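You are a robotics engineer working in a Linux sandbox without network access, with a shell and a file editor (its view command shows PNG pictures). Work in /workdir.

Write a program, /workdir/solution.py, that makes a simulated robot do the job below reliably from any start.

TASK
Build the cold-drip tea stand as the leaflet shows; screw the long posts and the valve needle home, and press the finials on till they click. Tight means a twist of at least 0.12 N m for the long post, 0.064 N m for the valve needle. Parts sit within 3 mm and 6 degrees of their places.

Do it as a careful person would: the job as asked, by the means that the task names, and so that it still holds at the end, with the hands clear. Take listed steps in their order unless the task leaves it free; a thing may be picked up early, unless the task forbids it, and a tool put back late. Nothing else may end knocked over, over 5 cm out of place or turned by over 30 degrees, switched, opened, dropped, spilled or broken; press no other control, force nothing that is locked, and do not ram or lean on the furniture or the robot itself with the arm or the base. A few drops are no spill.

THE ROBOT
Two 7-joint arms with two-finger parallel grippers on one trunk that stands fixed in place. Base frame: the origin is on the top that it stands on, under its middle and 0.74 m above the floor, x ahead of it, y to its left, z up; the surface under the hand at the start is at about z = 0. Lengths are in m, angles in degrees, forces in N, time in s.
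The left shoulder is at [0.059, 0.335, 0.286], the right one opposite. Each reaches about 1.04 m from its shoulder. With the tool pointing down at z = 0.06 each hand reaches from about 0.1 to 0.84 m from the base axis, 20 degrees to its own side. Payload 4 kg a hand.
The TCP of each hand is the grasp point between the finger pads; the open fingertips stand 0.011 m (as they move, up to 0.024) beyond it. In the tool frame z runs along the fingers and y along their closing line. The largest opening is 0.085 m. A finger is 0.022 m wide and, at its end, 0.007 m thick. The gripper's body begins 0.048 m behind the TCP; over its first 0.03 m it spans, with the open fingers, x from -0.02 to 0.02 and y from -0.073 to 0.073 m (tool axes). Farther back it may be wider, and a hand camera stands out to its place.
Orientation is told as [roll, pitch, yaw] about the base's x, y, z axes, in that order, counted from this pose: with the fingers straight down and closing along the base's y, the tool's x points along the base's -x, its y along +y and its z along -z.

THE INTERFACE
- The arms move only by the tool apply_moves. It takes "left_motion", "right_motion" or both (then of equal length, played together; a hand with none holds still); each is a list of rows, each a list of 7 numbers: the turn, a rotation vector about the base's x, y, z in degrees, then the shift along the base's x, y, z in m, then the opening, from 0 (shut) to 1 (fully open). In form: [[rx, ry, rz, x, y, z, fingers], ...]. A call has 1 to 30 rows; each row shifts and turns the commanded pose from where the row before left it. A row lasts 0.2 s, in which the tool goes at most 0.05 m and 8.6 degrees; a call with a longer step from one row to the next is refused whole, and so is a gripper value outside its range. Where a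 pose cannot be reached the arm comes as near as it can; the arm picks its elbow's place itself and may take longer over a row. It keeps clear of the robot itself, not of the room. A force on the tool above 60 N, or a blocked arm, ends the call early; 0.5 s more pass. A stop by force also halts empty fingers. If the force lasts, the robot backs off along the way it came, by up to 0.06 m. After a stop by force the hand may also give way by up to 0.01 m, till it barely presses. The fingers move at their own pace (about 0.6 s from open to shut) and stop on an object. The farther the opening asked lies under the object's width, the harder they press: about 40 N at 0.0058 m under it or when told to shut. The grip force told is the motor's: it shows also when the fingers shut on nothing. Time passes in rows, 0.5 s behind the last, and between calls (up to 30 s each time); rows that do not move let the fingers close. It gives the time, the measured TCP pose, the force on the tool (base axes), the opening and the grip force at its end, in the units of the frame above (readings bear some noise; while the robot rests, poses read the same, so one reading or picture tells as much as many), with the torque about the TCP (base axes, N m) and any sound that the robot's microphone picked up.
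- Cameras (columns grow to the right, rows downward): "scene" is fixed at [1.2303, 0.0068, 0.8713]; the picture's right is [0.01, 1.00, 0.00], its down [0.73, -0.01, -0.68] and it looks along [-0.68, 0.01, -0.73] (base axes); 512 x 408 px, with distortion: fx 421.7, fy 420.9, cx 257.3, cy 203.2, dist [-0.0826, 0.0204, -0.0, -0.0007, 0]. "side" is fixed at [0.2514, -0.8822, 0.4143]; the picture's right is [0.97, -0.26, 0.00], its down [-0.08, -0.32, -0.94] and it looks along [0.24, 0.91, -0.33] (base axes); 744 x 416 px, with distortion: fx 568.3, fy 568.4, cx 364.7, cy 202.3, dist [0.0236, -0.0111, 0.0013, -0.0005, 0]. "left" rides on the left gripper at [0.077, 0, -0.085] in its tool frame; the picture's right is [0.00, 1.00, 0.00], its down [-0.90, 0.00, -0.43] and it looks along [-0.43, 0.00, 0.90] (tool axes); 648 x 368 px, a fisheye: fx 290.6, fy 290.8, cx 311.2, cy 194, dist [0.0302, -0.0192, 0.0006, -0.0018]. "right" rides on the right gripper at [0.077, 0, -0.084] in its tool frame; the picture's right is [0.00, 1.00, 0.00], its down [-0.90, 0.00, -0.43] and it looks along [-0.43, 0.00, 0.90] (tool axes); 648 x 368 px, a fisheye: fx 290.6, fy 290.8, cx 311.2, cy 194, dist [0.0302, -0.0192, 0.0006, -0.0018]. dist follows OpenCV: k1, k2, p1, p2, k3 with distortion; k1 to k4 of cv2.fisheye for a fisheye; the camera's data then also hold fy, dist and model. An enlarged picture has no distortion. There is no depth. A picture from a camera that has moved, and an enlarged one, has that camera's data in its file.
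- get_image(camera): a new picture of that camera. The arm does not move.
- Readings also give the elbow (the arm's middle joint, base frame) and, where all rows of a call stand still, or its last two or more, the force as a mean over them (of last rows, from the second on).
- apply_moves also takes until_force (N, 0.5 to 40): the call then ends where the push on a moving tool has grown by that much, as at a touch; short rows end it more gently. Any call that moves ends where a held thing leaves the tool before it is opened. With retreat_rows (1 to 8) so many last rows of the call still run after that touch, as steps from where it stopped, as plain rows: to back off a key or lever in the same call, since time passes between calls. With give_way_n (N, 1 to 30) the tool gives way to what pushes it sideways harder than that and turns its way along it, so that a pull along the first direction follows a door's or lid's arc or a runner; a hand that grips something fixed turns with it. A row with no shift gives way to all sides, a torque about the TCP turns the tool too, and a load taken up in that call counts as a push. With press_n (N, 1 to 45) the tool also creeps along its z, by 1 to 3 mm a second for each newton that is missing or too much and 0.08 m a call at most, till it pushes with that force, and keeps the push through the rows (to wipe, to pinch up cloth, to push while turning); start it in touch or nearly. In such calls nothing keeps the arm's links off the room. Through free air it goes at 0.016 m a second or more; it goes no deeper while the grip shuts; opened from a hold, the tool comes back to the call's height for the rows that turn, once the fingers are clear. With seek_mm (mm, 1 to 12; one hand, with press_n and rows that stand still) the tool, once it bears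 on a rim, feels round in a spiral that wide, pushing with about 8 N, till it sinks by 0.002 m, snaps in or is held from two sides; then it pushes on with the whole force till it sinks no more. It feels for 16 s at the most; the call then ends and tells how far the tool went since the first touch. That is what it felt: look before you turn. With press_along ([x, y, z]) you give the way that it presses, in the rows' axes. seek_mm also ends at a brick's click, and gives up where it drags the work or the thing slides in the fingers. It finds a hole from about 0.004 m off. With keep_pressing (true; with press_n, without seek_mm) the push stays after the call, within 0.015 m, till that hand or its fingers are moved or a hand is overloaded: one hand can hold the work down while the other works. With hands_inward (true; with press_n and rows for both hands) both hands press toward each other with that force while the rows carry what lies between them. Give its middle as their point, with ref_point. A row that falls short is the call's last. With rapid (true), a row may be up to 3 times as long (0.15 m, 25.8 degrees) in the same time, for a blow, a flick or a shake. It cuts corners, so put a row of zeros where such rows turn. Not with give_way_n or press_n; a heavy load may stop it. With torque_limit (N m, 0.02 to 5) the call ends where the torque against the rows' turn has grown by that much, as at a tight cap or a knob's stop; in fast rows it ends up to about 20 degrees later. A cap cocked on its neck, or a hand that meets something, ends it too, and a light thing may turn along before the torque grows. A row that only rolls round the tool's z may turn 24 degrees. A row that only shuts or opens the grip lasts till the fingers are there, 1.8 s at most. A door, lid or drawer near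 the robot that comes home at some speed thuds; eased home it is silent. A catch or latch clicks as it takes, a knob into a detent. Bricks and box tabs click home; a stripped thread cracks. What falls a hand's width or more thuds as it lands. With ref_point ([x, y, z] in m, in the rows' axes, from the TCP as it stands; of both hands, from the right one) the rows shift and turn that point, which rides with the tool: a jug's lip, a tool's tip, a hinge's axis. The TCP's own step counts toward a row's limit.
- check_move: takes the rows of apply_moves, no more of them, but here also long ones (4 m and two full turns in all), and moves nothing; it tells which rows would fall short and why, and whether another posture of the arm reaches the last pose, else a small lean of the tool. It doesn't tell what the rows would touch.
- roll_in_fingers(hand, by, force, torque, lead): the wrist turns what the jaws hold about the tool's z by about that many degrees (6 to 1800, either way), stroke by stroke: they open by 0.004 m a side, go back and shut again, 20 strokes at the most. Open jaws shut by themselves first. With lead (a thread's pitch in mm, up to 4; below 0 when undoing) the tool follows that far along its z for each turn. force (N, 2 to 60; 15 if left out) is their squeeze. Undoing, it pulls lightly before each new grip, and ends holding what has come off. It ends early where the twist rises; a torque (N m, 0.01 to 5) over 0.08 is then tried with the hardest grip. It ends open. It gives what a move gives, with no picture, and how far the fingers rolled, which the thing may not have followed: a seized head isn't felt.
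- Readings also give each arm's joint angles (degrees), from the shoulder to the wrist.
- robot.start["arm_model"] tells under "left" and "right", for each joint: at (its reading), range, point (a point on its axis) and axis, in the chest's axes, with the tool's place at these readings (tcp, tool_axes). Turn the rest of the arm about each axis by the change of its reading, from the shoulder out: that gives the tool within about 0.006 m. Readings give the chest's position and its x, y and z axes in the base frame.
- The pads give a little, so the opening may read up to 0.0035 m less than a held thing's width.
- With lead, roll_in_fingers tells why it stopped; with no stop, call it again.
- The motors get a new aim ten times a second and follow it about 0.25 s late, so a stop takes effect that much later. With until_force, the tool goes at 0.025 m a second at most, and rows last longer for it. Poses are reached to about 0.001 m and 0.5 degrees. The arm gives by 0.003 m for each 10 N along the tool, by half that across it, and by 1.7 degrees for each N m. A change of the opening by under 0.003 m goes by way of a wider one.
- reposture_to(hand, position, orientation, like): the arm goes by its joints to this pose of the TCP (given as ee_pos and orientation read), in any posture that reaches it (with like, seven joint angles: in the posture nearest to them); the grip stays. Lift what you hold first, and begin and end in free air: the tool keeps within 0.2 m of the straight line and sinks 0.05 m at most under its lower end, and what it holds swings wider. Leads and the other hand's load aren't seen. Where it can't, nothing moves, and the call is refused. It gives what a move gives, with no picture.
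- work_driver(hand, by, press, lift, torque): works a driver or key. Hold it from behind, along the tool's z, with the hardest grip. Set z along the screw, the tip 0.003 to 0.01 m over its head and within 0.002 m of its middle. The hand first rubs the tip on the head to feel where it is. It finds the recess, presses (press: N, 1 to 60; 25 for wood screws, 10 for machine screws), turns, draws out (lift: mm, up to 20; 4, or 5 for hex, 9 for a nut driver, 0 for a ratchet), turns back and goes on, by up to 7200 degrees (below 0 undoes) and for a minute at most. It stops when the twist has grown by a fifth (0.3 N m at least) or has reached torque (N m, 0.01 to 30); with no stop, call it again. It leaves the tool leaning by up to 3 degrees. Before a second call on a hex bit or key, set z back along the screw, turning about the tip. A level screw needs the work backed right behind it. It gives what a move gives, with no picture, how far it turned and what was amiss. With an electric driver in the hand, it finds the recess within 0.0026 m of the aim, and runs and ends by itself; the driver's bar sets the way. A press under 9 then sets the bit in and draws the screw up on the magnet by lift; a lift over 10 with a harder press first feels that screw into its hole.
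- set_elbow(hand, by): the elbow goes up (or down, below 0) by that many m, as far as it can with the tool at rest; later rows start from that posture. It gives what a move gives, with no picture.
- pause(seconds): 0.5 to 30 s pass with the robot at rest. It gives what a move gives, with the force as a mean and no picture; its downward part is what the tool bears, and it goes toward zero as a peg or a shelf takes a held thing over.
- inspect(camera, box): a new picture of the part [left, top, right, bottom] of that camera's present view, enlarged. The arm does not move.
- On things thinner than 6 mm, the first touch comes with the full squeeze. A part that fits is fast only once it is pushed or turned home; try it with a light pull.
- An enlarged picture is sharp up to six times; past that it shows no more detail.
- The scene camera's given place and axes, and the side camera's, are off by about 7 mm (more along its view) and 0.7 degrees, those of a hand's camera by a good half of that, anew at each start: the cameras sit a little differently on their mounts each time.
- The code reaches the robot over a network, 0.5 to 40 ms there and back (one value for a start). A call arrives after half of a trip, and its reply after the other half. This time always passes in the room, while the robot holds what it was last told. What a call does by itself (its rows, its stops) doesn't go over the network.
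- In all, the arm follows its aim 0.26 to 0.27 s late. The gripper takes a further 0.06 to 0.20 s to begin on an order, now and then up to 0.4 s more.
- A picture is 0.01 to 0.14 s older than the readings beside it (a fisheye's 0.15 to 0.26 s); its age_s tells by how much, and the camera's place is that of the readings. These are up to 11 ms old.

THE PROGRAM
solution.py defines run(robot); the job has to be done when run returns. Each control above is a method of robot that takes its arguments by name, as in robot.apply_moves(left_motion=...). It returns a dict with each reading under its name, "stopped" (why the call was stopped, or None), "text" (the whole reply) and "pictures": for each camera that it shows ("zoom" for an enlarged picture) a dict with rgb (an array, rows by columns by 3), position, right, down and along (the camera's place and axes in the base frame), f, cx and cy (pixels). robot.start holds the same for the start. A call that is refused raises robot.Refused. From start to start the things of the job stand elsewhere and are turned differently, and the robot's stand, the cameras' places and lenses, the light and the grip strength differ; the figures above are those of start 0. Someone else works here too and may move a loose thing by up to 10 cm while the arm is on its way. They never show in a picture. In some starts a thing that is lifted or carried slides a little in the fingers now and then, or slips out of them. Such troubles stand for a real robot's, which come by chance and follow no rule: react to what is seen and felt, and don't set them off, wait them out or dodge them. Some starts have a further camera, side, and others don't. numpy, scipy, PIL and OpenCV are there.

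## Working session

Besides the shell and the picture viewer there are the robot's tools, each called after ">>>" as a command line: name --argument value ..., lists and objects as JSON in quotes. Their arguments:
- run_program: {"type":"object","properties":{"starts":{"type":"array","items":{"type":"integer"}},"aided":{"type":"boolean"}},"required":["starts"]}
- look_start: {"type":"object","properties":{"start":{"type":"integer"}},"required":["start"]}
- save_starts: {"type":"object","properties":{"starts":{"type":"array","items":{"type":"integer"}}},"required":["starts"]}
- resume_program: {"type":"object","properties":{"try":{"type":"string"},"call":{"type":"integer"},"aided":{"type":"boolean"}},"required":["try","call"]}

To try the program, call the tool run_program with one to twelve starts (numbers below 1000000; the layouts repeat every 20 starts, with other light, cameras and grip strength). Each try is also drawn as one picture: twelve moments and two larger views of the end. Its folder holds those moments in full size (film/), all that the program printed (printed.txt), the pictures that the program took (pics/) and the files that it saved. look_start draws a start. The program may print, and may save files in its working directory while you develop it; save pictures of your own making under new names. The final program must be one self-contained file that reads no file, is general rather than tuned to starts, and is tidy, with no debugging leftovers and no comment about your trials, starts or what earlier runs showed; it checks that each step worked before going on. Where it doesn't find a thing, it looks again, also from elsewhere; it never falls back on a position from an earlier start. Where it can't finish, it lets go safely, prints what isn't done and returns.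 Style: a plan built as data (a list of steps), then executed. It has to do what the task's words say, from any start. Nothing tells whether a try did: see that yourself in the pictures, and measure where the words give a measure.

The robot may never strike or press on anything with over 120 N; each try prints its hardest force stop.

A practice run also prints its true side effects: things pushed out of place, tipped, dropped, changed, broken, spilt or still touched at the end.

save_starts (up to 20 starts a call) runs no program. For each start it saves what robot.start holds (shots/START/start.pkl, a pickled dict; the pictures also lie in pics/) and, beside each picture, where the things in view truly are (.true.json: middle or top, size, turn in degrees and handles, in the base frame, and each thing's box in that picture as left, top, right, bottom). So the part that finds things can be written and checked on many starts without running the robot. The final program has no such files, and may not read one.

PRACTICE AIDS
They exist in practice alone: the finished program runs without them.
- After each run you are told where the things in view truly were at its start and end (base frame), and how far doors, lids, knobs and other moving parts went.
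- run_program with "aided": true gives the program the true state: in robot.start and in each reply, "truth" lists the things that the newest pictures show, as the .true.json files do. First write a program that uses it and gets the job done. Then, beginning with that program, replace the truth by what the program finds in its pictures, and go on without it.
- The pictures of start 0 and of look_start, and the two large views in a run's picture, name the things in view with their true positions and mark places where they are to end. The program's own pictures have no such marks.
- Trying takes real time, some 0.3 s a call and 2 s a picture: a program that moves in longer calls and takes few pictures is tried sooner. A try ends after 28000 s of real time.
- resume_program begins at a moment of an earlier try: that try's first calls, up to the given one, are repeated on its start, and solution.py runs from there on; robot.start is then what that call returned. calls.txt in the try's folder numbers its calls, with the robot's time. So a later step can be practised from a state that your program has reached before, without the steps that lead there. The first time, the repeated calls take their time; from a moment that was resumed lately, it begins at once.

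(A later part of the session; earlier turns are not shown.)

View /workdir/pics/sv.png

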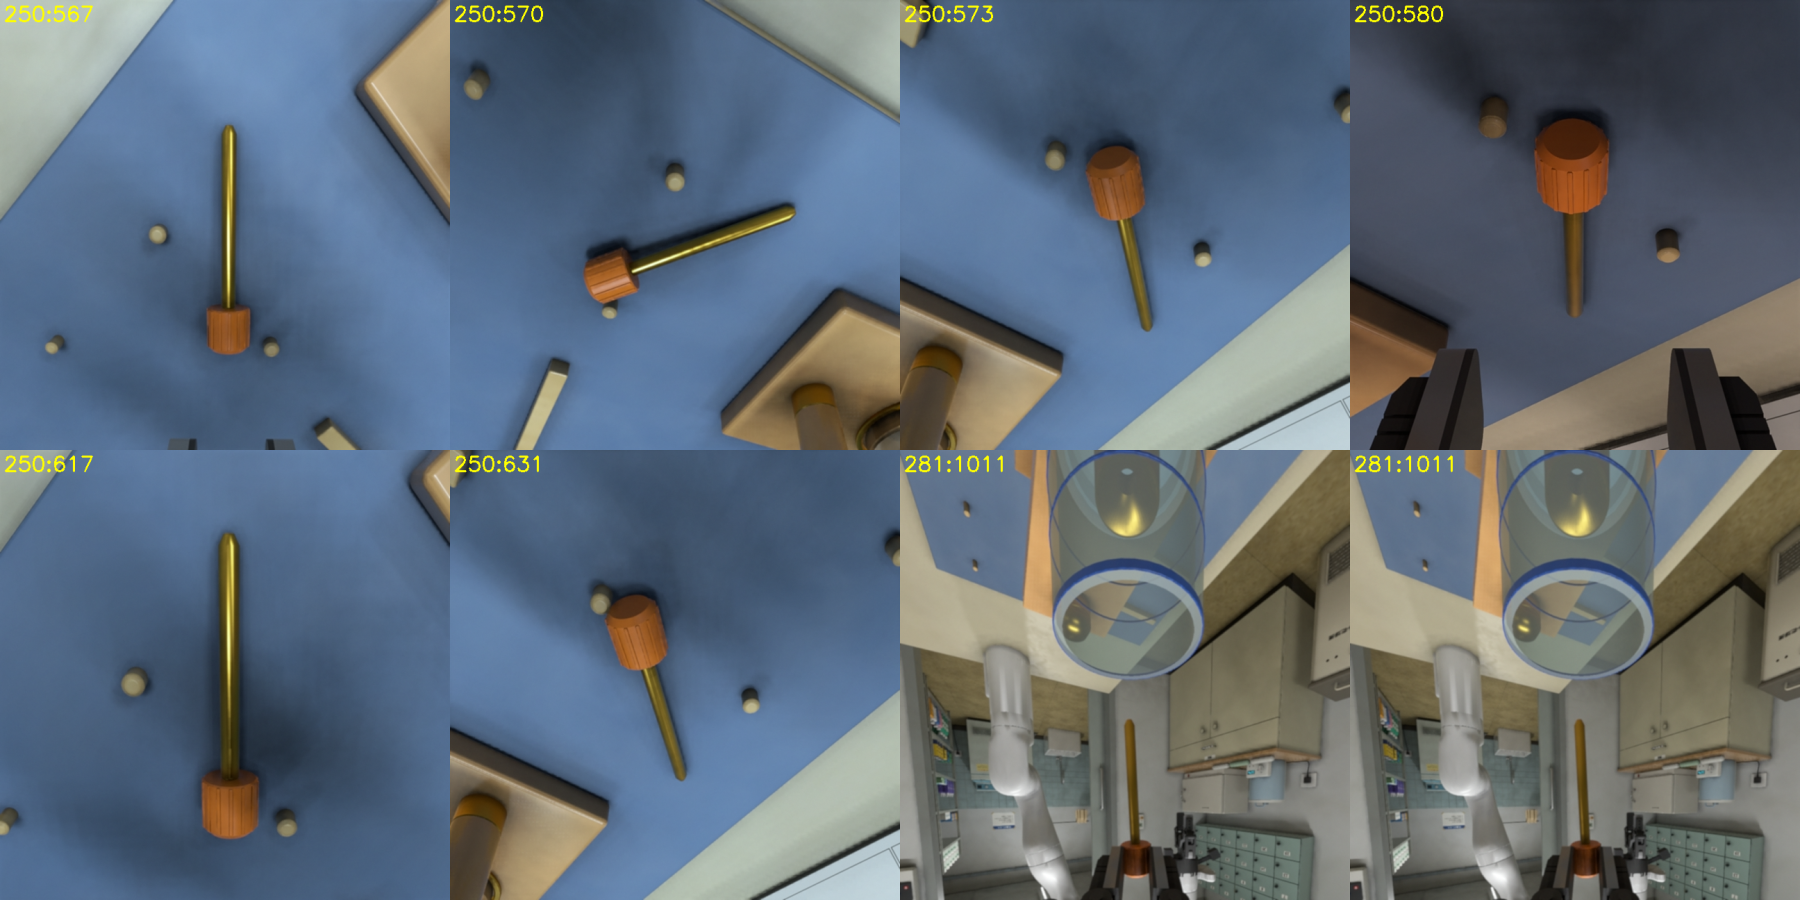

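```bash
cd /workdir; wc -l src/*.py; cat src/m8_handle.py
```

```text
   102 src/m0_head.py
   190 src/m1_shapes.py
   101 src/m2_parts.py
    64 src/m2b_hand.py
   305 src/m3_vision.py
   424 src/m4_find.py
   253 src/m5_arm.py
   188 src/m6_ways.py
   228 src/m7_cell.py
   326 src/m8_handle.py
   367 src/m9_build.py
  2548 total
# ---------------------------------------------------------------- handling parts

UPRIGHT_TILTS = (0, 10, -10, 20, -20, 30, -30)
STEEP_TILTS = (40, -40, 50, -50, 60, -60, 70, -70)
LYING_TILTS = (50, -50, 70, -70, 90, -90, 110, -110, 135, -135)
SET_DOWN_RISE = 0.04
SLIDE_MARGIN = 0.022
GRASP_SLACK = 2 * MM  # how far a real grasp may differ from the planned one


def ways_to_lie(part):
    """The axes with which the part may be set down, each with the hand's leans from the part's axis."""
    lying = [(turn("y", tilt), LYING_TILTS) for tilt in (90, -90) if part.tilt > 45]
    return lying if part.name == "needle" else [(np.eye(4), UPRIGHT_TILTS + STEEP_TILTS), *lying]


def hovers(tool, rise):
    """Poses above a seat, (cost, pose); those aside from it let the camera see past the held part."""
    back = -unit(tool[:3, 0] * [1, 1, 0])
    return [(cost, moved(tool, UP * rise + back * aside)) for cost, aside in ((0, 0.04), (0.5, 0.02), (1.2, 0))]


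def upright(place, position):
    """The pose at that position, turned the least so that its z is vertical."""
    lean = unit(np.cross(place[:3, 2], UP)) * np.radians(angle(place[:3, 2], UP))
    return nudged(place, np.r_[position - place[:3, 3], lean])


def spun(targets, name):
    """The targets, (cost, pose), in all turns about the vertical that make no difference to the part."""
    return [(cost, place @ turn("z", spin)) for cost, place in targets
            for spin in range(0, 360, 360 if place[2, 2] < 0.9 else 180 if name in OBLONG else 15)]


class Handler(Bench):
    """Picks parts up, carries them and sets them down."""

    def placings(self, arm, room, part, held, targets, rise):
        """Yields (cost, (tool pose, hover pose)) with which the arm could put the part on one of the targets."""
        hands = np.concatenate([tool_cloud(part.width), tool_cloud(part.width + 0.012)])
        loaded = tool_cloud(part.width, part.shape, held) + [0, 0, 0, 3 * MM]
        tools = [(cost, place @ inverse(held)) for cost, place in targets]
        tools = [(cost + arm.model.strain(tool) + min(arm.model.strain(moved(tool, UP * STANDOFF)), 4) / 2, tool)
                 for cost, tool in tools]
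        options = [(cost + extra + arm.model.strain(hover), (tool, hover))
                   for cost, tool in tools if cost < np.inf for extra, hover in hovers(tool, rise)]
        return cheapest(options, lambda o: room.crowding([o[0], moved(o[0], UP * rise / 2)], hands),
                        lambda o: room.crowding([moved(o[0], UP * rise), o[1]], loaded))

    def way_to_place(self, arm, room, joints, start, part, held, targets, rise, accept=None):
        """The way on which the arm can carry the part from start to above a target, and the tool's pose there."""
        cloud = tool_cloud(part.width, part.shape, held)
        best = itertools.islice(self.placings(arm, room, part, held, targets, rise), 24)
        best = sorted(best, key=lambda b: b[0] + np.linalg.norm(turn_between(start, b[1][0])) / 300)
        for _, (tool, hover) in best[:10]:
            route = room.route(arm.model, joints, start, hover, cloud, column(tool, rise), accept)
            if route:
                return route[0], tool
        return None

    def way_for_load(self, arm, targets, rise):
        """The same for what the arm holds now."""
        return self.way_to_place(arm, self.room(arm, slack=GRASP_SLACK), arm.joints, arm.aim, arm.load, arm.held,
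                                 targets, rise, arm.can_follow)

    def choose_grasp(self, parts, tilts, targets, rise):
        """The best (arm, part, grasp) for taking one of the parts to one of the targets, or None."""
        rooms = {(arm, part): self.room(arm, without=part) for arm in self.arms for part in parts}
        options, placing_costs, dead_ends = [], {}, Counter()
        for part in parts if targets else ():
            for cost, grasp in grasps(part, tilts, targets[0][1][2, :3], self.table):
                options += [(cost + arm.model.strain(grasp.tool) + arm.model.strain(moved(grasp.tool, UP * STANDOFF))
                             + np.linalg.norm(turn_between(arm.aim, grasp.tool)) / 300 + 0.3 * arm.is_home(),
                             (arm, part, grasp))
                            for arm in self.arms]

        def picking(option):
            arm, part, grasp = option
            cloud, poses = tool_cloud(grasp.opening), column(grasp.tool, STANDOFF)
            if dead_ends[arm, grasp.tilt] > 3:
                return np.inf
            if min(part.shape.gap(apply(inverse(part.pose) @ p, cloud[:, :3])).min() for p in poses) < 0:
                return np.inf
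            return rooms[arm, part].crowding(poses, cloud)

        def placing(option):
            arm, part, grasp = option
            key = (arm, grasp.tilt, *np.round(grasp.held[:3, 3] / 0.002))
            if key not in placing_costs:
                best = self.placings(arm, rooms[arm, part], part, grasp.held, targets, rise)
                placing_costs[key] = next(best, (np.inf,))[0]
            return placing_costs[key]

        def leads_there(arm, part, grasp, joints, start):
            above, down = moved(grasp.tool, UP * STANDOFF), column(grasp.tool, STANDOFF)
            route = self.room(arm).route(arm.model, joints, start, above, tool_cloud(grasp.opening), down + down[::-1])
            return route and self.way_to_place(arm, rooms[arm, part], route[1], above, part, grasp.held, targets, rise)

        for _, (arm, part, grasp) in itertools.islice(cheapest(options, placing, picking), 24):
            if leads_there(arm, part, grasp, arm.joints, arm.aim):
                return arm, part, grasp
            if not arm.is_home() and leads_there(arm, part, grasp, arm.HOME_JOINTS, arm.home):
                return arm, part, replace(grasp, from_home=True)
            dead_ends[arm, grasp.tilt] += 1
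        return None

    def take_hold(self, arm, part, grasp):
        """Closes the fingers on the part; returns False where a closer look calls for another grasp."""
        self.make_way_for(arm)
        if grasp.from_home:
            self.park(arm)
        arm.opening, spin = grasp.opening, inverse(part.pose) @ grasp.place
        if not self.move(arm, moved(grasp.tool, UP * STANDOFF), column(grasp.tool, STANDOFF)):
            self.park(arm)
            raise Trouble("there is no way to it")
        if not self.confirm(arm, part):
            return False
        tool = part.pose @ spin @ inverse(grasp.held)
        if self.room(arm, without=part).crowding(column(tool, STANDOFF), tool_cloud(grasp.opening)) == np.inf:
            return False
        arm.clicked = False
        if arm.home_in(moved(tool, UP * 0.04), tool) and arm.tool[2, 3] > tool[2, 3] + 2.5 * MM:
            self.back_off(arm, part)
            raise Trouble("the fingers met something")
        if not arm.grip(part):
            arm.rise_to(tool[2, 3] + STANDOFF)
            part.known = False
            raise Trouble("the fingers did not close on it")
        arm.held = inverse(arm.tool) @ part.pose @ spin
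        arm.held[1, 3] -= apply(arm.held, part.waist)[1]
        return True

    def back_off(self, arm, part):
        """After the fingers met something on their way to the part: notes a low peg, and finds all near it anew."""
        for side in (-1, 1):
            tip = apply(arm.tool, [0, side * (arm.width / 2 + 4 * MM), fingertip(arm.width)])
            if tip[2] < MAT_TOP + 0.016:
                self.fixtures.append(Thing("peg", shift(*tip) @ shift(z=-0.012), margin=0.0))
        arm.rise_to(arm.aim[2, 3] + STANDOFF)
        self.park(arm)
        for thing in self.near(part, 0.2):
            thing.lose()
        self.take_stock()

    def pick(self, arm, part, grasp):
        """Takes the part and lifts it; returns False where a closer look calls for another grasp."""
        if not self.take_hold(arm, part, grasp):
            return False
        if part.name == "shelf" and 1.5 * MAT_TOP < part.pose[2, 3] < 3 * MAT_TOP:
            self.fixtures.append(Thing("rails", moved(part.pose, -UP * 0.01), part.shape, margin=0.0))
        elif part.name == "long post" and part.tilt < 10 and part.pose[2, 3] < 2 * MAT_TOP:
            self.fixtures.append(Thing("peg", part.pose))
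        clear = moved(arm.aim, UP * (0.012 + max(MAT_TOP - apply(part.pose, part.shape.hull)[:, 2].min(), 0)))
        inward = self.room_inward(arm, clear)
        arm.travel(glide(arm.aim, clear, 0.004)
                   + glide_through([clear, moved(clear, inward), moved(arm.aim, inward + UP * STANDOFF)], 0.02))
        return True

    def room_inward(self, arm, start):
        """A shift that takes the load in from the table's edge, as far as it is free to rise from there."""
        room, cloud = self.room(arm), arm.cloud()
        way, length = self.table.off_the_brink(arm.load.middle[:2])

        def is_free(offset):
            poses = column(moved(start, offset), STANDOFF)[::-1]
            return (room.crowding(poses, cloud + [0, 0, 0, 4 * MM]) < np.inf and arm.model.trace(arm.joints, poses)
                    and room.crowding(column(poses[-1], 0.2), cloud + [0, 0, 0, 0.018]) < np.inf)

        return [np.zeros(3), *itertools.takewhile(is_free, np.outer(np.arange(0.01, length, 0.01), way))][-1]

    def hover(self, arm, targets, rise):
        """Carries the load near one of the targets and measures it there; returns that target and the picture."""
        shape = arm.load.shape
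        for _ in range(2):
            held, way = arm.held, self.way_for_load(arm, targets, rise)
            if not way:
                self.park(arm)
                way = self.way_for_load(arm, targets, rise)
            if not way:
                raise Trouble("there is no way to its place")
            arm.travel(way[0])
            target = way[1] @ held
            view = arm.look(apply(target, shape.middle) + UP * rise / 2, max(0.11, shape.reach + 0.02))
            self.measure_load(arm, view)
            if distance(held, arm.held) < 0.005 and angle(held[:3, 2], arm.held[:3, 2]) < 5:
                break
        return target, view

    def measure_load(self, arm, view):
        """Measures how the load sits in the fingers, where it may have slid down or swung."""
        shape, believed, across = arm.load.shape, arm.tool @ arm.held, arm.tool[:3, 1]
        pads = arm.tool @ shift(z=fingertip(arm.width) - 0.012)
        whole = edges_in_view(view, shape, believed).distinct_length().sum() + 0.04

        def trial(swing, slide, doubt):
            """The best fit after that swing and up to that slide, and how much speaks for it."""
            start = moved(pads @ turn("y", swing) @ inverse(pads) @ believed, -UP * slide / 2)
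            start = best_shift(shape, [view], start, (UP * slide / 0.036, across / 8), 0.018)
            fit = fit_pose(shape, [view], start, [1, 1, 2 if slide else 1, 0.7, 3 if swing else 1, 0.5],
                           pads, spreads=(2, 1.5, 1, 0.6, 0.4))
            aside = apply(fit.place - start, arm.load.waist)[:2]
            return fit.evidence / whole - doubt - np.sum((aside / 0.006) ** 2), fit

        trials = [trial(0, 0, 0)]
        if trials[0][0] < 0.35:
            trials += [trial(0, 0.012, 0.08), trial(0, 0.036, 0.1)]
        if max(merit for merit, _ in trials) < 0.22 and shape.reach > 0.02:
            trials += [trial(swing * way, 0.036, 0.2) for swing in (6, 12, 19, 27, 36, 46, 58) for way in (1, -1)]
        _, fit = max(trials, key=lambda trial: trial[0])
        if fit.quality > 0.45:
            arm.held = inverse(arm.tool) @ fit.place

    def set_down(self, arm, targets):
        """Sets the load down on one of the targets on the mat."""
        part = arm.load
        target, _ = self.hover(arm, targets, SET_DOWN_RISE)
        tool = target @ inverse(arm.held)
        arm.creep(moved(tool, UP * SET_DOWN_RISE))
        part.pose = settled(part.shape, moved(target, self.lower(arm, tool) - tool[:3, 3]), MAT_TOP)
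        part.known = part.stands_plainly

    def lower(self, arm, tool):
        """Lowers the load till it rests, about where the hand is at that pose; returns where the hand let go."""
        weight = max(-arm.force[2], 0)
        if not arm.creep(moved(tool, UP * 0.008)):
            arm.creep(moved(tool, -UP * 0.012), force=weight + 3, step=0.002)
        position = arm.tool[:3, 3]
        arm.let_go()
        arm.rise_to(position[2] + STANDOFF)
        return position

    def put_back(self, arm):
        """Sets the load down on the mat in whatever way its grasp allows, or else where it was taken from."""
        part, above = arm.load, moved(arm.gripped_at, UP * STANDOFF)
        for lie, _ in ways_to_lie(part):
            spots = spun(self.free_spots(part, lie), part.name)
            if self.way_for_load(arm, spots, SET_DOWN_RISE):
                return self.set_down(arm, spots)
        if distance(arm.aim, arm.gripped_at) > STANDOFF and not self.move(arm, above):
            raise Trouble("there is no place to set it down")
        part.pose, part.known = arm.gripped_at @ arm.held, False
        self.lower(arm, arm.gripped_at)

    def reposition(self, part):
        """Moves the part to where it is easier to take; if it has proved to be hemmed in, a neighbour instead."""
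        neighbours = self.near(part, 0.09)[1:] if part.hemmed_in else []
        part.hemmed_in = not any(self.move_part(each) or self.move_by_shaft(each) for each in (part, *neighbours))
        if part.hemmed_in:
            for arm in self.arms:
                self.park(arm)
            part.known = False
            raise Trouble("no hand can take it")

    def move_part(self, part):
        """Sets the part down in the middle of the mat: upright, or else on its side, ready to be stood up.

        Returns whether there is a grasp for that.
        """
        room = self.room(self.arms[0], without=part)

        def can_be_raised(place):
            if distance(place, part.pose) < 0.04 and angle(place[:3, 2], part.pose[:3, 2]) < 25:
                return False
            return any(min(arm.model.strain(grasp.tool) + arm.model.strain(moved(grasp.tool, UP * STANDOFF))
                           for arm in self.arms) < 3
                       and room.crowding(column(grasp.tool, STANDOFF), tool_cloud(grasp.opening) + [0, 0, 0, MM]) < 9
                       for _, grasp in grasps(Thing(part.name, place), (50, -50, 60), UP, self.table))

        for lie, tilts in ways_to_lie(part):
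            spots = spun(self.free_spots(part, lie, None if lie[2, 2] > 0.9 else can_be_raised), part.name)
            choice = self.choose_grasp([part], tilts, spots, SET_DOWN_RISE)
            if choice:
                if self.pick(*choice):
                    self.set_down(choice[0], spots)
                return True
        return False

    def move_by_shaft(self, part):
        """The same for a part that has a shaft to be taken by."""
        part.by_shaft = part.name in SHAFTS
        try:
            return part.by_shaft and self.move_part(part)
        finally:
            part.by_shaft = False

    def slide_way(self, part, effort):
        """The best place to slide the part to, by the effort of working there, and the parts that lie in its way."""
        hull, others = part.shape.hull, [thing for thing in self.things() if thing is not part]
        cloud = np.c_[hull, np.full(len(hull), SLIDE_MARGIN)]
        under = at_height(cells(hull.min(0)[:2], hull.max(0)[:2], 0.004), 0.0)

        def in_the_way(goal):
            return [t for t in others if Room([t]).crowding(glide(part.pose, goal, 0.015), cloud) == np.inf]

        def blocked(goal):
            swept = np.array([apply(p, under)[..., :2] for p in glide(part.pose, goal, 0.03)])
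            return 0 if np.all(self.table.is_bare(swept) | (self.table.inset(swept) < 0.01)) else np.inf

        def clearing(goal):
            return sum(0.3 if thing in self.loose else np.inf for thing in in_the_way(goal))

        goals = [moved(part.pose, [*offset, 0]) for offset in cells((-0.3, -0.3), (0.3, 0.3), 0.015).reshape(-1, 2)]
        goals = [goal for goal in goals if self.table.inset(apply(goal, hull)[:, :2]).min() > 0]
        options = [(effort(goal) + 2 * distance(goal, part.pose), goal) for goal in goals]
        for _, goal in cheapest(options, blocked, clearing):
            return goal, in_the_way(goal)
        raise Trouble("there is no room to slide it")

    def slide(self, part, effort):
        """Slides the plinth over the mat, by its ring, to where the effort is low; or first clears its way."""
        goal, blockers = self.slide_way(part, effort)
        if blockers:
            self.kept_free = [Thing(part.name, p, margin=SLIDE_MARGIN) for p in glide(part.pose, goal)]
            if blockers[0].known:
                return self.reposition(blockers[0])
            return self.study(blockers[0])
        choices = (self.choose_grasp([part], (tilt, -tilt), [(0.0, goal)], SET_DOWN_RISE) for tilt in (0, 5, 10))
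        choice = next(filter(None, choices), None)
        if not choice:
            raise Trouble("no hand can take it")
        if self.take_hold(*choice):
            arm, offset = choice[0], (goal - part.pose)[:3, 3]
            arm.creep(moved(arm.tool, UP * MM), moved(arm.tool, offset + UP * MM), force=15)
            offset = (arm.tool - arm.gripped_at)[:3, 3] * [1, 1, 0]
            part.pose = moved(part.pose, offset)
            self.lower(arm, moved(arm.gripped_at, offset))
```

```bash
cd /workdir; cat src/m7_cell.py
```

```text
# ---------------------------------------------------------------- the work place

SEARCH_ORDER = ("plinth", "shelf", "dripper", "spreader", "needle", "coaster", "long post", "beaker", "lid",
                "short post", "strainer", "tank", "finial")
FAR_STATIONS = ((0.4, -90), (0.29, 0), (0.31, 90))
NEAR_STATIONS = ((0.17, 90), (0.17, 0), (0.17, -90))
STUDY_STATIONS = ((0.2, 0), (0.21, 70, 25), (0.21, 170, 25))
STAND_STATIONS = ((0.33, 0, 30), (0.33, 90, 30), (0.33, 180, 30), (0.33, -90, 30))
ABOVE_ALL = 0.46


class Bench:
    """What is known of the work place, and how the arms get about in it and look at it."""

    def __init__(self, robot):
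        self.arms = [Arm(robot, hand) for hand in HANDS]
        self.table = self.leaflet = None
        self.loose, self.built, self.kept_free = [], [], []
        self.fixtures = [Thing("mast", np.eye(4)),
                         *(Thing("pillar", shift(*arm.model.shoulder[:2])) for arm in self.arms)]

    def things(self):
        """All that is known to stand on the table."""
        carried = [arm.load for arm in self.arms]
        return [t for t in (self.leaflet, *self.loose, *self.built, *self.fixtures)
                if t and t.score and t not in carried]

    def near(self, part, reach):
        """The loose parts within reach of the part, which is the first of them."""
        gaps = {thing: np.linalg.norm(thing.middle - part.middle) for thing in self.loose if thing.score}
        return sorted((thing for thing in gaps if gaps[thing] < reach), key=gaps.get)

    def room(self, arm, without=None, others_home=True, slack=0.0):
        """What the arm has to keep clear of."""
        things = [t for t in self.things() if t is not without] + (self.table.things if self.table else [])
        for other in self.arms:
            if other is not arm:
                joints = other.HOME_JOINTS if others_home else other.joints
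                hand = apply(other.model.forward(joints)[0], thinned(hand_cloud(85)[:, :3], 0.07))
                things += [Thing("joint", shift(*p), margin=0.01) for p in (*other.model.bones(joints), *hand)]
        return Room(things, slack)

    def move(self, arm, goal, then=()):
        """Takes the arm to goal by a free way, if there is one from which it can go on through the poses then."""
        room = self.room(arm, others_home=False)
        route = room.route(arm.model, arm.joints, arm.aim, goal, arm.cloud(), then, arm.can_follow)
        if route:
            arm.travel(route[0])
        return bool(route)

    def park(self, arm):
        """Takes the arm home, where it is clear of the work; out of a tight spot by a step aside or from above."""
        room, cloud = self.room(arm, others_home=False), arm.cloud()

        def goes_home():
            return any(self.move(arm, arm.home @ turn("z", spin)) for spin in (0, 90, -90, 180))

        def goes_by(aside):
            first = room.route(arm.model, arm.joints, arm.aim, aside, cloud)
            onward = first and room.route(arm.model, first[1], aside, arm.home, cloud)
            return onward and self.move(arm, aside) and goes_home()

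        if not (arm.is_home() or goes_home() or any(goes_by(aside) for aside in sidesteps(arm.aim))):
            arm.creep(moved(arm.aim, UP * max(ABOVE_ALL - arm.aim[2, 3], 0)))
            if not goes_home() and arm.tool[2, 3] < ABOVE_ALL - 0.02:
                raise Trouble(f"the {arm.hand} arm finds no way home")
        arm.unwind()

    def make_way_for(self, arm):
        for other in self.arms:
            if other is not arm:
                self.park(other)

    def view(self, arm, target, radius, tools):
        """A picture of the target from the best of the tool's poses, or None if the arm gets to none."""
        room, cloud = self.room(arm), arm.cloud() + [0, 0, 0, 0.015]
        options = cheapest(tools, lambda tool: room.crowding([tool], cloud))
        for _, tool in itertools.islice(options, 12):
            self.make_way_for(arm)
            if self.move(arm, tool):
                return arm.look(target, radius)
        return None

    def views(self, arm, target, radius, stations, azimuth):
        """Pictures of the target from those of the stations (distance, turn, slant) that the arm gets to."""
        views = (self.view(arm, target, radius, viewpoints(arm, target, azimuth, *station)) for station in stations)
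        return [view for view in views if view]

    def overview(self, round_):
        """Pictures of the whole work area, taken from other places in each round."""
        views = []
        for arm in sorted(self.arms, key=Arm.is_home):
            arm.opening = WIDEST if arm.aim[2, 3] > 0.3 else arm.opening
            azimuth, y = ((180, 0.18), (20, 0.12), (100, 0.26))[round_]
            for x in (0.2, 0.46, 0.72):
                views += self.views(arm, np.array([x, y * arm.side, 0]), 1.0, [(0.445, 0)], azimuth * arm.side)
        return views

    def get_bearings(self, names):
        """Finds the mat, the leaflet and the plinth, calibrates the hands' cameras on it, and finds the parts."""
        for arm in self.arms:
            arm.rise_to(0.37)
        views = []
        for round_ in range(3):
            views += self.overview(round_)
            for arm in self.arms:
                arm.camera.mat_colour = mat_colour([view for view in views if view.camera is arm.camera])
            self.table, self.leaflet = Table(views), find_leaflet(views)
            place, *_, score = self.search(views, *WORK_AREA, step=0.006).find("plinth", reach=0.02)
            plinth = Thing("plinth", place)
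            if self.leaflet and score > 0.15 and all(self.calibrate_on(arm, plinth, FAR_STATIONS) for arm in self.arms):
                break
        else:
            raise Trouble("the plinth or the leaflet is not to be seen")
        for view in views:
            view.mask_hand()
        self.table, self.leaflet = Table(views), find_leaflet(views) or self.leaflet
        self.loose = [plinth, *(Thing(name, score=0.0) for name in names if name != "plinth")]
        self.take_stock(views)
        for part in self.loose:
            part.known = part.score > SURE and part.stands_plainly
            if part.score:
                self.table.account_for(part)
            if part.known and part.name == "needle":
                self.fixtures.append(Thing("holder", standing(part.pose[:3, 3])))

    def calibrate_on(self, arm, plinth, stations):
        """Learns how the arm's camera sits on its mount; returns whether it saw the plinth well enough."""
        views = self.views(arm, plinth.pose[:3, 3], 0.14, stations, heading(arm.home @ DOWN))
        if len(views) < 2:
            return False
        place = calibrate(arm.camera, views, best_shift(plinth.shape, views[:1], plinth.pose, np.eye(3), 0.02))
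        if place is not None:
            plinth.pose = place
        return place is not None

    def search(self, views, low, high, step=0.004, known=()):
        """A search of that region of the table, which leaves out the leaflet, the stand and the known things."""
        search = Search(views, self.table, low, high, step, self.built)
        for thing in filter(None, (self.leaflet, *self.built, *known)):
            search.claim(thing)
        return search

    def take_stock(self, views=()):
        """Finds the loose parts that are lost or were moved, looking from more and more places."""
        views = list(views)
        for round_ in range(3):
            if round_ or not views:
                views += self.overview(round_)
            lost = [part for part in self.loose
                    if round_ == 2 or part.score <= SURE or colour_fit(part.shape, views, part.pose) < 0.15]
            search = self.search(views, *WORK_AREA, known=[part for part in self.loose if part not in lost])
            search.assign(sorted(lost, key=lambda part: SEARCH_ORDER.index(part.name)), 0.5 * SURE)
            for part in lost:
                if 0 < part.score <= (SURE if part.tilt < 6 else PLAIN):
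                    self.study(part)
            if all(part.score for part in self.loose):
                return

    def study(self, part, around=None, stations=STUDY_STATIONS):
        """Looks for a part closely, from several sides, where it was last seen or around another thing."""
        middle, reach, views = (around or part).middle, (around or part).shape.reach, []
        for arm in sorted(self.arms, key=lambda arm: np.linalg.norm(arm.model.shoulder - middle) + 0.3 * arm.is_home()):
            if len(views) < 2:
                views += self.views(arm, middle, reach + 0.04, stations, arm.azimuth)
        part.lose()
        region = (middle[:2] - max(0.04, reach), middle[:2] + max(0.04, reach), 0.002)
        search = self.search(views, *region, [thing for thing in self.loose if thing.score > SURE])
        best = search.study(part.name)
        if best.score <= PLAIN and len(views) > 1:
            leaning = Hunt(search, part.name, [*self.table.things, *search.taken]).find()
            best = leaning if leaning.score > best.score + 0.2 * (best.level and best.score > SURE) else best
        if best.score > SURE:
            part.pose, part.score, part.known = best.place, best.score, True

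    def confirm(self, arm, part):
        """Measures a part's place from just above it; returns whether it is there."""
        view = arm.look(part.middle, part.shape.reach + 0.02)
        screens = [(t.shape, t.pose) for t in self.things()
                   if t is not part and t.name in GRIPS and np.linalg.norm(t.middle - part.middle) < 0.2]
        give = 0 if part.tilt < 1 else 3
        place = best_shift(part.shape, [view], part.pose, np.eye(3), 0.008, screens)
        fit = fit_pose(part.shape, [view], place, [2, 2, 0.3, give, give, 2], screens=screens,
                       spreads=(2, 1.5, 1, 0.6, 0.4))
        part.known = certainty(part.shape, [view], fit) > SURE
        if part.known:
            part.pose = fit.place
        return part.known

    def candidates(self, name):
        """The loose parts of that kind of which it is clear how they lie."""
        parts = [part for part in self.loose if part.name == name]
        for last in (False, True):
            if not all(part.score for part in parts):
                self.take_stock()
            for part in parts:
                if part.score and not any(twin.known for twin in parts):
                    self.study(part)
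            known = [part for part in parts if part.known]
            if known and (last or all(part.score for part in parts)):
                return known
        raise Trouble("it is not to be seen")

    def free_spots(self, part, lie, suits=None):
        """Some places on the bare mat where the part could be set down with the axes lie: (cost, pose)."""
        lie = settled(part.shape, lie @ shift(*-part.shape.middle), MAT_TOP)
        room = Room([thing for thing in self.things() if thing is not part] + self.kept_free)
        body = apply(lie, part.shape.hull)
        cloud = np.c_[body, np.full(len(body), 0.018)]
        rim = cv2.convexHull(np.float32(body[:, :2]))
        under = cells(body.min(0)[:2] - 0.004, body.max(0)[:2] + 0.004, 0.003).reshape(-1, 2)
        under = at_height(under[[cv2.pointPolygonTest(rim, tuple(p), True) > -0.004 for p in under]], MAT_TOP + MM)

        def blocked(place):
            return 0 if np.all(self.table.is_bare(apply(place, under)[:, :2])) else np.inf

        spots = cells(*WORK_AREA, 0.015).reshape(-1, 2)
        spots = spots[self.table.inset(spots) > 0.02]
        yaws = range(0, 360 if lie[2, 2] < 0.9 else 180 if part.name in OBLONG else 1, 15)
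        options = [(8 * np.linalg.norm(spot - [0.42, 0]), standing([*spot, 0], yaw)) for spot in spots for yaw in yaws]
        found = []
        for cost, place in cheapest(options, blocked, lambda place: 2 * room.crowding([place], cloud)):
            fresh = all(distance(place, other) > 0.04 or angle(place[:3, 0], other[:3, 0]) > 25 for _, other in found)
            if fresh and (not suits or suits(place @ lie)):
                found.append((cost, place))
            if len(found) == (8 if len(yaws) == 1 else 20):
                break
        return [(cost, place @ lie) for cost, place in found]
```

```bash
cd /workdir; cat src/m2_parts.py src/m6_ways.py
```

```text
WOOD, BRASS, HOLE = ("wood", "glossy wood"), ("brass",), ()
POST_X = 75
OBLONG = ("plinth", "shelf")

SHAPES = {
    "plinth": Shape(Solid([(0, 0), (0.5, 0), (2, 1.5), (2, 14.8), (0.8, 16), (0, 16)], WOOD, core=(98, 53)),
                    Solid(tube(31, 34, 16, 19), BRASS),
                    *(Solid(rod(3, 16, 27, 0.8), BRASS, at=(x, 0)) for x in (POST_X, -POST_X))),
    "shelf": Shape(Solid(rod(1, 0, 10), WOOD, core=(94, 28)), Solid(rod(23, 0, 10), HOLE),
                   *(Solid(rod(4.6, 0, 10), HOLE, at=(x, 0)) for x in (POST_X, -POST_X))),
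    "long post": Shape(Solid(rod(11, 0, 100), (*WOOD, "shaded wood", "dark wood")),
                       Solid(rod(4, 100, 120, 1), BRASS)),
    "short post": Shape(Solid(rod(11, 0, 70), ("dark wood", "shaded wood")), Solid(rod(4, 70, 87, 1), BRASS)),
    "coaster": Shape(Solid(rod(29, 0, 12), ("wood",))),
    "beaker": Shape(Solid([(0, 0), (27, 0), (27, 64), (24, 64), (24, 5), (0, 5)], ("white",))),
    "dripper": Shape(Solid([(0, 0), (21.7, 0), (21.7, 24), (27, 24), (27, 50), (23, 50), (18, 4), (0, 4)],
                           ("green",))),
    "strainer": Shape(Solid([(0, 0), (15.5, 0), (17.5, 2), (17.5, 36.5), (26, 36.5), (26, 44.7), (15.5, 44.7),
                             (15.5, 35.5), (0, 35.5)], ("white", "steel", "black", "leaves")),
                      Solid(rod(15.5, 31, 35.5), ("leaves",))),
    "spreader": Shape(Solid([(0, 0), (13.7, 0), (13.7, 6), (22, 6), (22, 9), (7, 9), (7, 23), (0, 23)], ("red",))),
    "finial": Shape(Solid([(0, 9), (4.3, 9), (4.3, 1), (5.4, 1), (5.4, 0), (10.3, 0), (10.8, 1), (10.8, 8.3),
                           (10.4, 8.6), (10.8, 8.9), (10.8, 12.6), (8.1, 17.6), (3.5, 19.7), (0, 20)], BRASS)),
    "tank": Shape(Solid([(0, 0), (21, 0), (21, 9), (28, 9), (28, 75), (25, 75), (25, 12), (0, 12)], ("glass", "steel")),
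                  Solid(rod(11.7, 12, 26), BRASS)),
    "lid": Shape(Solid([(11, 0), (24, 0), (24, 6), (28, 6), (28, 15.5), (27, 16.5), (11, 16.5)],
                       ("black", "steel"))),
    "needle": Shape(Solid([(0, 70), (9, 70), (9, 86.5), (7.2, 90), (0, 90)], ("orange",)),
                    Solid(rod(3, 0, 70), BRASS)),
    "leaflet": Shape(Solid(rod(1, -8, 1), ("paper",), core=(212, 153))),
    "table": Shape(Solid(rod(2, -200, 0), ("table",), core=(1200, 1200))),
    "pillar": Shape(Solid(rod(60, 0, 340), ("white",))),
    "mast": Shape(Solid(rod(60, 0, 700), ("steel",))),
    "joint": Shape(Solid([(0, -50), (35, -35), (50, 0), (35, 35), (0, 50)], ("white",))),
    "peg": Shape(Solid(rod(4, 0, 12), ("steel",))),
    "holder": Shape(Solid(rod(10, 0, 42), WOOD)),
}

# For each part, in mm: its width where it is gripped, the heights between which it has that width,
# and the height that the fingers must stay above as it is seated (on the plinth they close in light touch with it).
GRIPS = {
    "plinth": (68, 16, 19, 14),
    "shelf": (58, 0, 10, -3),
    "long post": (22, 0, 100, 30),
    "short post": (22, 0, 70, 20),
    "coaster": (58, 0, 12, 5.5),
    "beaker": (54, 0, 64, 10),
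    "dripper": (54, 24, 50, 29),
    "strainer": (52, 36.5, 44.7, 38),
    "spreader": (14, 9, 23, 11.5),
    "finial": (22, 0, 13, 2.5),
    "tank": (56, 9, 75, 20),
    "lid": (56, 6, 16, 8.5),
    "needle": (18, 70, 88, 69),
}
SHAFTS = {"needle": (6, 38, 56, 0)}  # the same for a thinner stretch by which a part that lies can be moved


@dataclass(eq=False)
class Thing:
    """A shape at a pose, from which the hand keeps a margin away."""
    name: str
    pose: np.ndarray = None
    shape: Shape = None
    margin: float = 2.5 * MM
    score: float = 1.0  # how surely it was seen there; 0 when it is lost
    known: bool = False  # whether it is clear how it lies
    hemmed_in: bool = False  # whether no grasp was found for it when last tried
    by_shaft: bool = False  # whether it is being moved by its shaft

    def __post_init__(self):
        self.shape = self.shape or SHAPES[self.name]

    @property
    def middle(self):
        return apply(self.pose, self.shape.middle)

    @property
    def tilt(self):
        return angle(self.pose[:3, 2], UP)

    @property
    def stands_plainly(self):
        """Whether it is upright, and of a shape that shows this from afar."""
        return self.tilt < 6 and self.name != "finial"

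    @property
    def grip(self):
        return (SHAFTS if self.by_shaft else GRIPS)[self.name]

    @property
    def width(self):
        return self.grip[0] * MM

    @property
    def waist(self):
        """The middle of the stretch where it is gripped, in its own frame."""
        return UP * np.mean(self.grip[1:3]) * MM

    def lose(self):
        self.score, self.known = 0.0, False
# ---------------------------------------------------------------- ways and grasps

STANDOFF = 0.065
CRUISE = 0.15
ARM_RADIUS = 0.055


def cheapest(options, *surcharges):
    """Yields the options, given as (cost, option), by rising cost; surcharges are worked out only as needed."""
    heap = sorted((cost, k, 0, option) for k, (cost, option) in enumerate(options) if cost < np.inf)
    while heap:
        cost, k, stage, option = heapq.heappop(heap)
        if stage == len(surcharges):
            yield cost, option
            continue
        cost += surcharges[stage](option)
        if cost < np.inf:
            heapq.heappush(heap, (cost, k, stage + 1, option))


def column(foot, height, step=0.02):
    """Poses from height above foot down to it."""
    return [moved(foot, UP * z) for z in np.linspace(height, 0, int(height / step) + 2)]


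def ways(start, goal, cruise):
    """Paths from start to goal that rise, cross over and come down, the plainest first."""
    a, b = start[:3, 3], goal[:3, 3]
    swing = unit(np.cross(start[:3, 2], goal[:3, 2])) * np.radians(angle(start[:3, 2], goal[:3, 2]))
    twist = heading(inverse(nudged(start, np.r_[0, 0, 0, swing])) @ goal)
    across, near = unit(np.cross(UP, b - a)), np.linalg.norm((b - a)[:2]) < 0.08
    levels = [0.0] * int(near) + [cruise] + [z for z in (0.24, 0.3, 0.36, 0.42, 0.48) if z > cruise + 0.02] + [0.0]
    bends = [(0, 1, 0), (0.35, 1, 0), (0, 0.65, 0), (0.35, 0.65, 0), (0.3, 0.7, 0.15), (0.3, 0.7, -0.15)]
    for level, (first, last, aside), spin in itertools.product(levels, bends, (twist, twist - 360 * np.sign(twist))):
        vias = [(np.maximum(a + s * (b - a), [-np.inf, -np.inf, level]) + aside * across, s) for s in (first, last)]
        path, degrees = [], abs(spin) + np.degrees(np.linalg.norm(swing))
        for (p, s), (q, t) in itertools.pairwise([(a, 0), *vias, (b, 1)]):
            count = int(np.ceil(max(np.linalg.norm(q - p) / 0.04, degrees * (t - s) / 8) - 1e-6))
            for share in np.linspace(0, 1, count + 1)[bool(not path):] if count else ():
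                done = s + share * (t - s)
                path.append(nudged(start @ turn("z", spin * done), np.r_[p + share * (q - p) - a, swing * done]))
        yield spin, path or [goal]


def sidesteps(start):
    """Poses near start, from which there may be a way out of a tight spot."""
    return [moved(start, turn("z", way)[:3, 0] * reach + UP * 0.01) for reach in (0.05, 0.12)
            for way in range(0, 360, 45)]


class Room:
    """The things that an arm has to keep clear of; it may come nearer to them by slack."""

    FAR = 0.02

    def __init__(self, things, slack=0.0):
        self.things, self.slack = things, slack
        corners = [apply(thing.pose, thing.shape.hull) for thing in things]
        self.low = np.array([c.min(0) - t.margin for c, t in zip(corners, things)]) - 1.5 * self.FAR
        self.high = np.array([c.max(0) + t.margin for c, t in zip(corners, things)]) + 1.5 * self.FAR

    def gaps(self, points, radii, extra=0.0):
        """Yields each thing near the balls, and how much room is left between them and it."""
        points, radii = points.reshape(-1, 3), np.broadcast_to(radii, points.shape[:-1]).ravel()
        low, high = self.low - extra, self.high + extra
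        for k in np.flatnonzero(np.all((low < points.max(0)) & (high > points.min(0)), 1)):
            thing, near = self.things[k], np.flatnonzero(points[:, 2] < high[k, 2])
            near = near[np.all((points[near] > low[k]) & (points[near] < high[k]), 1)]
            if len(near):
                gaps = thing.shape.gap(apply(inverse(thing.pose), points[near])) - radii[near]
                yield thing, gaps.min() - thing.margin + self.slack

    def clearance(self, poses, cloud):
        return [gap for _, gap in self.gaps(np.array([apply(p, cloud[:, :3]) for p in poses]), cloud[:, 3])]

    def crowding(self, poses, cloud):
        """A cost that grows as the cloud, at these poses, comes near to things; infinite if it meets one."""
        gaps = np.array(self.clearance(poses, cloud))
        return np.inf if np.any(gaps < 0) else np.sum(np.maximum(1 - gaps / 0.015, 0) ** 2)

    def route(self, model, joints, start, goal, cloud, then=(), accept=None):
        """A free path to goal from which the arm can go on through the poses then, and its last joints."""
        cruise = CRUISE - min(np.min(cloud[:, :3] @ p[2, :3]) for p in (start, goal))
        ends = [min(self.clearance([p], cloud), default=self.FAR) - 2 * MM for p in (start, goal)]
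        grazed = [thing for thing, gap in self.gaps(model.bones(joints), ARM_RADIUS, extra=0.04) if gap < 0]
        stuck = Counter()
        for spin, path in ways(start, goal, cruise):
            if stuck[spin] > 7:
                continue
            postures = model.trace(joints, [*path, *then])
            if postures is None:
                stuck[spin] += 1
            elif (self.hand_passes([start, *path], cloud, ends) and self.arm_passes(model, postures, grazed)
                  and (not accept or accept([*path, *then]))):
                return path, postures[-1]
        return None

    def hand_passes(self, path, cloud, ends):
        """Whether the cloud keeps a safe gap all along; near the ends the gap there is enough."""
        points = np.array([apply(p, cloud[:, :3]) for p in path])
        points = np.concatenate([points, (points[1:] + points[:-1]) / 2])
        safe = 0.015
        for end, gap in zip((points[0], points[len(path) - 1]), ends):
            safe = np.minimum(safe, gap + 0.2 * np.linalg.norm(points - end, axis=2))
        return all(gap > 0 for _, gap in self.gaps(points, cloud[:, 3] + safe))

    def arm_passes(self, model, postures, grazed):
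        """Whether the arm keeps clear of all things but those that it is near to already."""
        bones = np.array([model.bones(joints) for joints in postures[::2] + postures[-1:]])
        return all(gap > 0 or thing in grazed for thing, gap in self.gaps(bones, ARM_RADIUS, extra=0.04))


@dataclass
class Grasp:
    """A way to take a part: its pose (spun to suit), its pose in the tool's frame, and the fingers' opening."""
    place: np.ndarray
    held: np.ndarray
    opening: float
    tilt: float
    from_home: bool = False  # whether the arm has to set out from home

    @property
    def tool(self):
        return self.place @ inverse(self.held)


@cache
def pad_places(name, grip, tilt, up):
    """For a hand that leans by tilt from the part's axis: its axes, the places of its TCP that hold, and how well.

    up is the direction in the part's frame that points up as it is put down.
    """
    width, low, high, lowest = np.array(grip) * MM
    tip, axes, hull = fingertip(width), (turn("y", tilt) @ DOWN)[:3, :3], SHAPES[name].hull
    tcp = np.insert(cells((-0.012, low - 0.02), (0.0121, high + 0.03), 0.0005).reshape(-1, 2)[::3], 1, 0, 1)
    tcp -= (tip - 0.008) * axes[:, 2]
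    on_pad = (UP * np.linspace(low, high, 24)[:, None] - tcp[:, None]) @ axes
    touching = (np.abs(on_pad[..., 0]) < PAD_HALF_WIDTH - 2 * MM) & (np.abs(on_pad[..., 2] - tip + 0.016) < 0.016)
    contact, share = touching.mean(1) * (high - low), touching / (touching.sum(1, keepdims=True) + 1e-6)
    floor = lowest if up[2] > 0.9 else np.min(hull @ up) + 2 * MM
    fits = ((contact > min(4 * MM, 0.6 * (high - low)))
            & (np.min(hull @ axes[:, 2]) - tcp @ axes[:, 2] > -PALM)
            & (tcp @ up + np.min(finger_ends(width) @ axes.T @ up) > floor))
    merit = (np.minimum(contact / min(0.028, high - low), 1)
             - np.sum(share * (25 * np.abs(on_pad[..., 0]) + 0.3 * (on_pad[..., 2] > tip - 3 * MM)), 1))
    return pose(axes), tcp[fits], merit[fits]


def holds(part, tilt, way):
    """Yields ways to hold a part with fingers that point that way: surcharge, shift of the pads, their best side."""
    width, low, high, _ = np.array(part.grip) * MM
    yield 0, 0, UP
    if high - low > 0.05 and part.tilt > 30:
        yield 0.5, 0, -UP
    if abs(tilt) == 90 and not part.by_shaft:
        yield 5, -way * (3 * MM + 0.12 * width), -way
    if part.name == "shelf":
        yield from ((8, np.array([off_centre, 0, 0]), UP) for off_centre in (0.06, -0.06))


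def grasps(part, tilts, up, table):
    """Yields (cost, Grasp) for hands that lean by the tilts from the part's axis, from all sides."""
    level = np.degrees(np.arctan2(part.pose[2, 1], part.pose[2, 0]))
    spins = (0, 180) if part.name == "shelf" else level + np.arange(0, 360, 15)
    for tilt, spin, spare in itertools.product(tilts, spins, (0.018, 0.01)):
        axes, tcp, merit = pad_places(part.name, part.grip, tilt, tuple(np.round(up, 3)))
        place, opening = part.pose @ turn("z", spin), min(part.width + spare, WIDEST)
        tool = place @ axes
        lean = angle(tool[:3, 2], -UP)
        ends = np.concatenate([finger_ends(part.width), finger_ends(opening)]) @ tool[:3, :3].T
        for surcharge, offset, side in holds(part, tilt, axes[:3, 2]) if lean <= 58 else ():
            tips = apply(place, tcp + offset)[:, None] + ends
            clear = np.all(tips[..., 2] > MAT_TOP * (table.inset(tips[..., :2]) > -3 * MM) + 1.5 * MM, 1)
            if clear.any():
                best = np.where(clear, merit + tcp @ side, -np.inf).argmax()
                cost = (lean + abs(tilt)) / 35 + 2 * (1 - merit[best]) + 2 * abs(tool[2, 1]) + 0.7 * (spare < 0.015)
                yield cost + surcharge, Grasp(place, inverse(moved(axes, tcp[best] + offset)), opening, tilt)


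def viewpoints(arm, target, azimuth, reach, side, slant=0):
    """Yields (cost, tool pose) from which the camera sees the target from about that far, that side and aslant."""
    outward = unit((target - arm.model.shoulder) * [1, 1, 0])
    for lean, spin, extra in itertools.product((0, 15, -15, 30, 45), (0, 25, -25, 50, -50), (0, 0.06, 0.15)):
        axes = turn(np.cross(outward, UP), lean) @ turn("z", azimuth + side + spin) @ DOWN @ turn("y", -slant)
        tool = shift(*target) @ axes @ shift(-0.04, 0, 0.085 - reach - extra)
        yield abs(lean) / 20 + abs(spin) / 30 + extra * 12 + arm.model.strain(tool), tool
```

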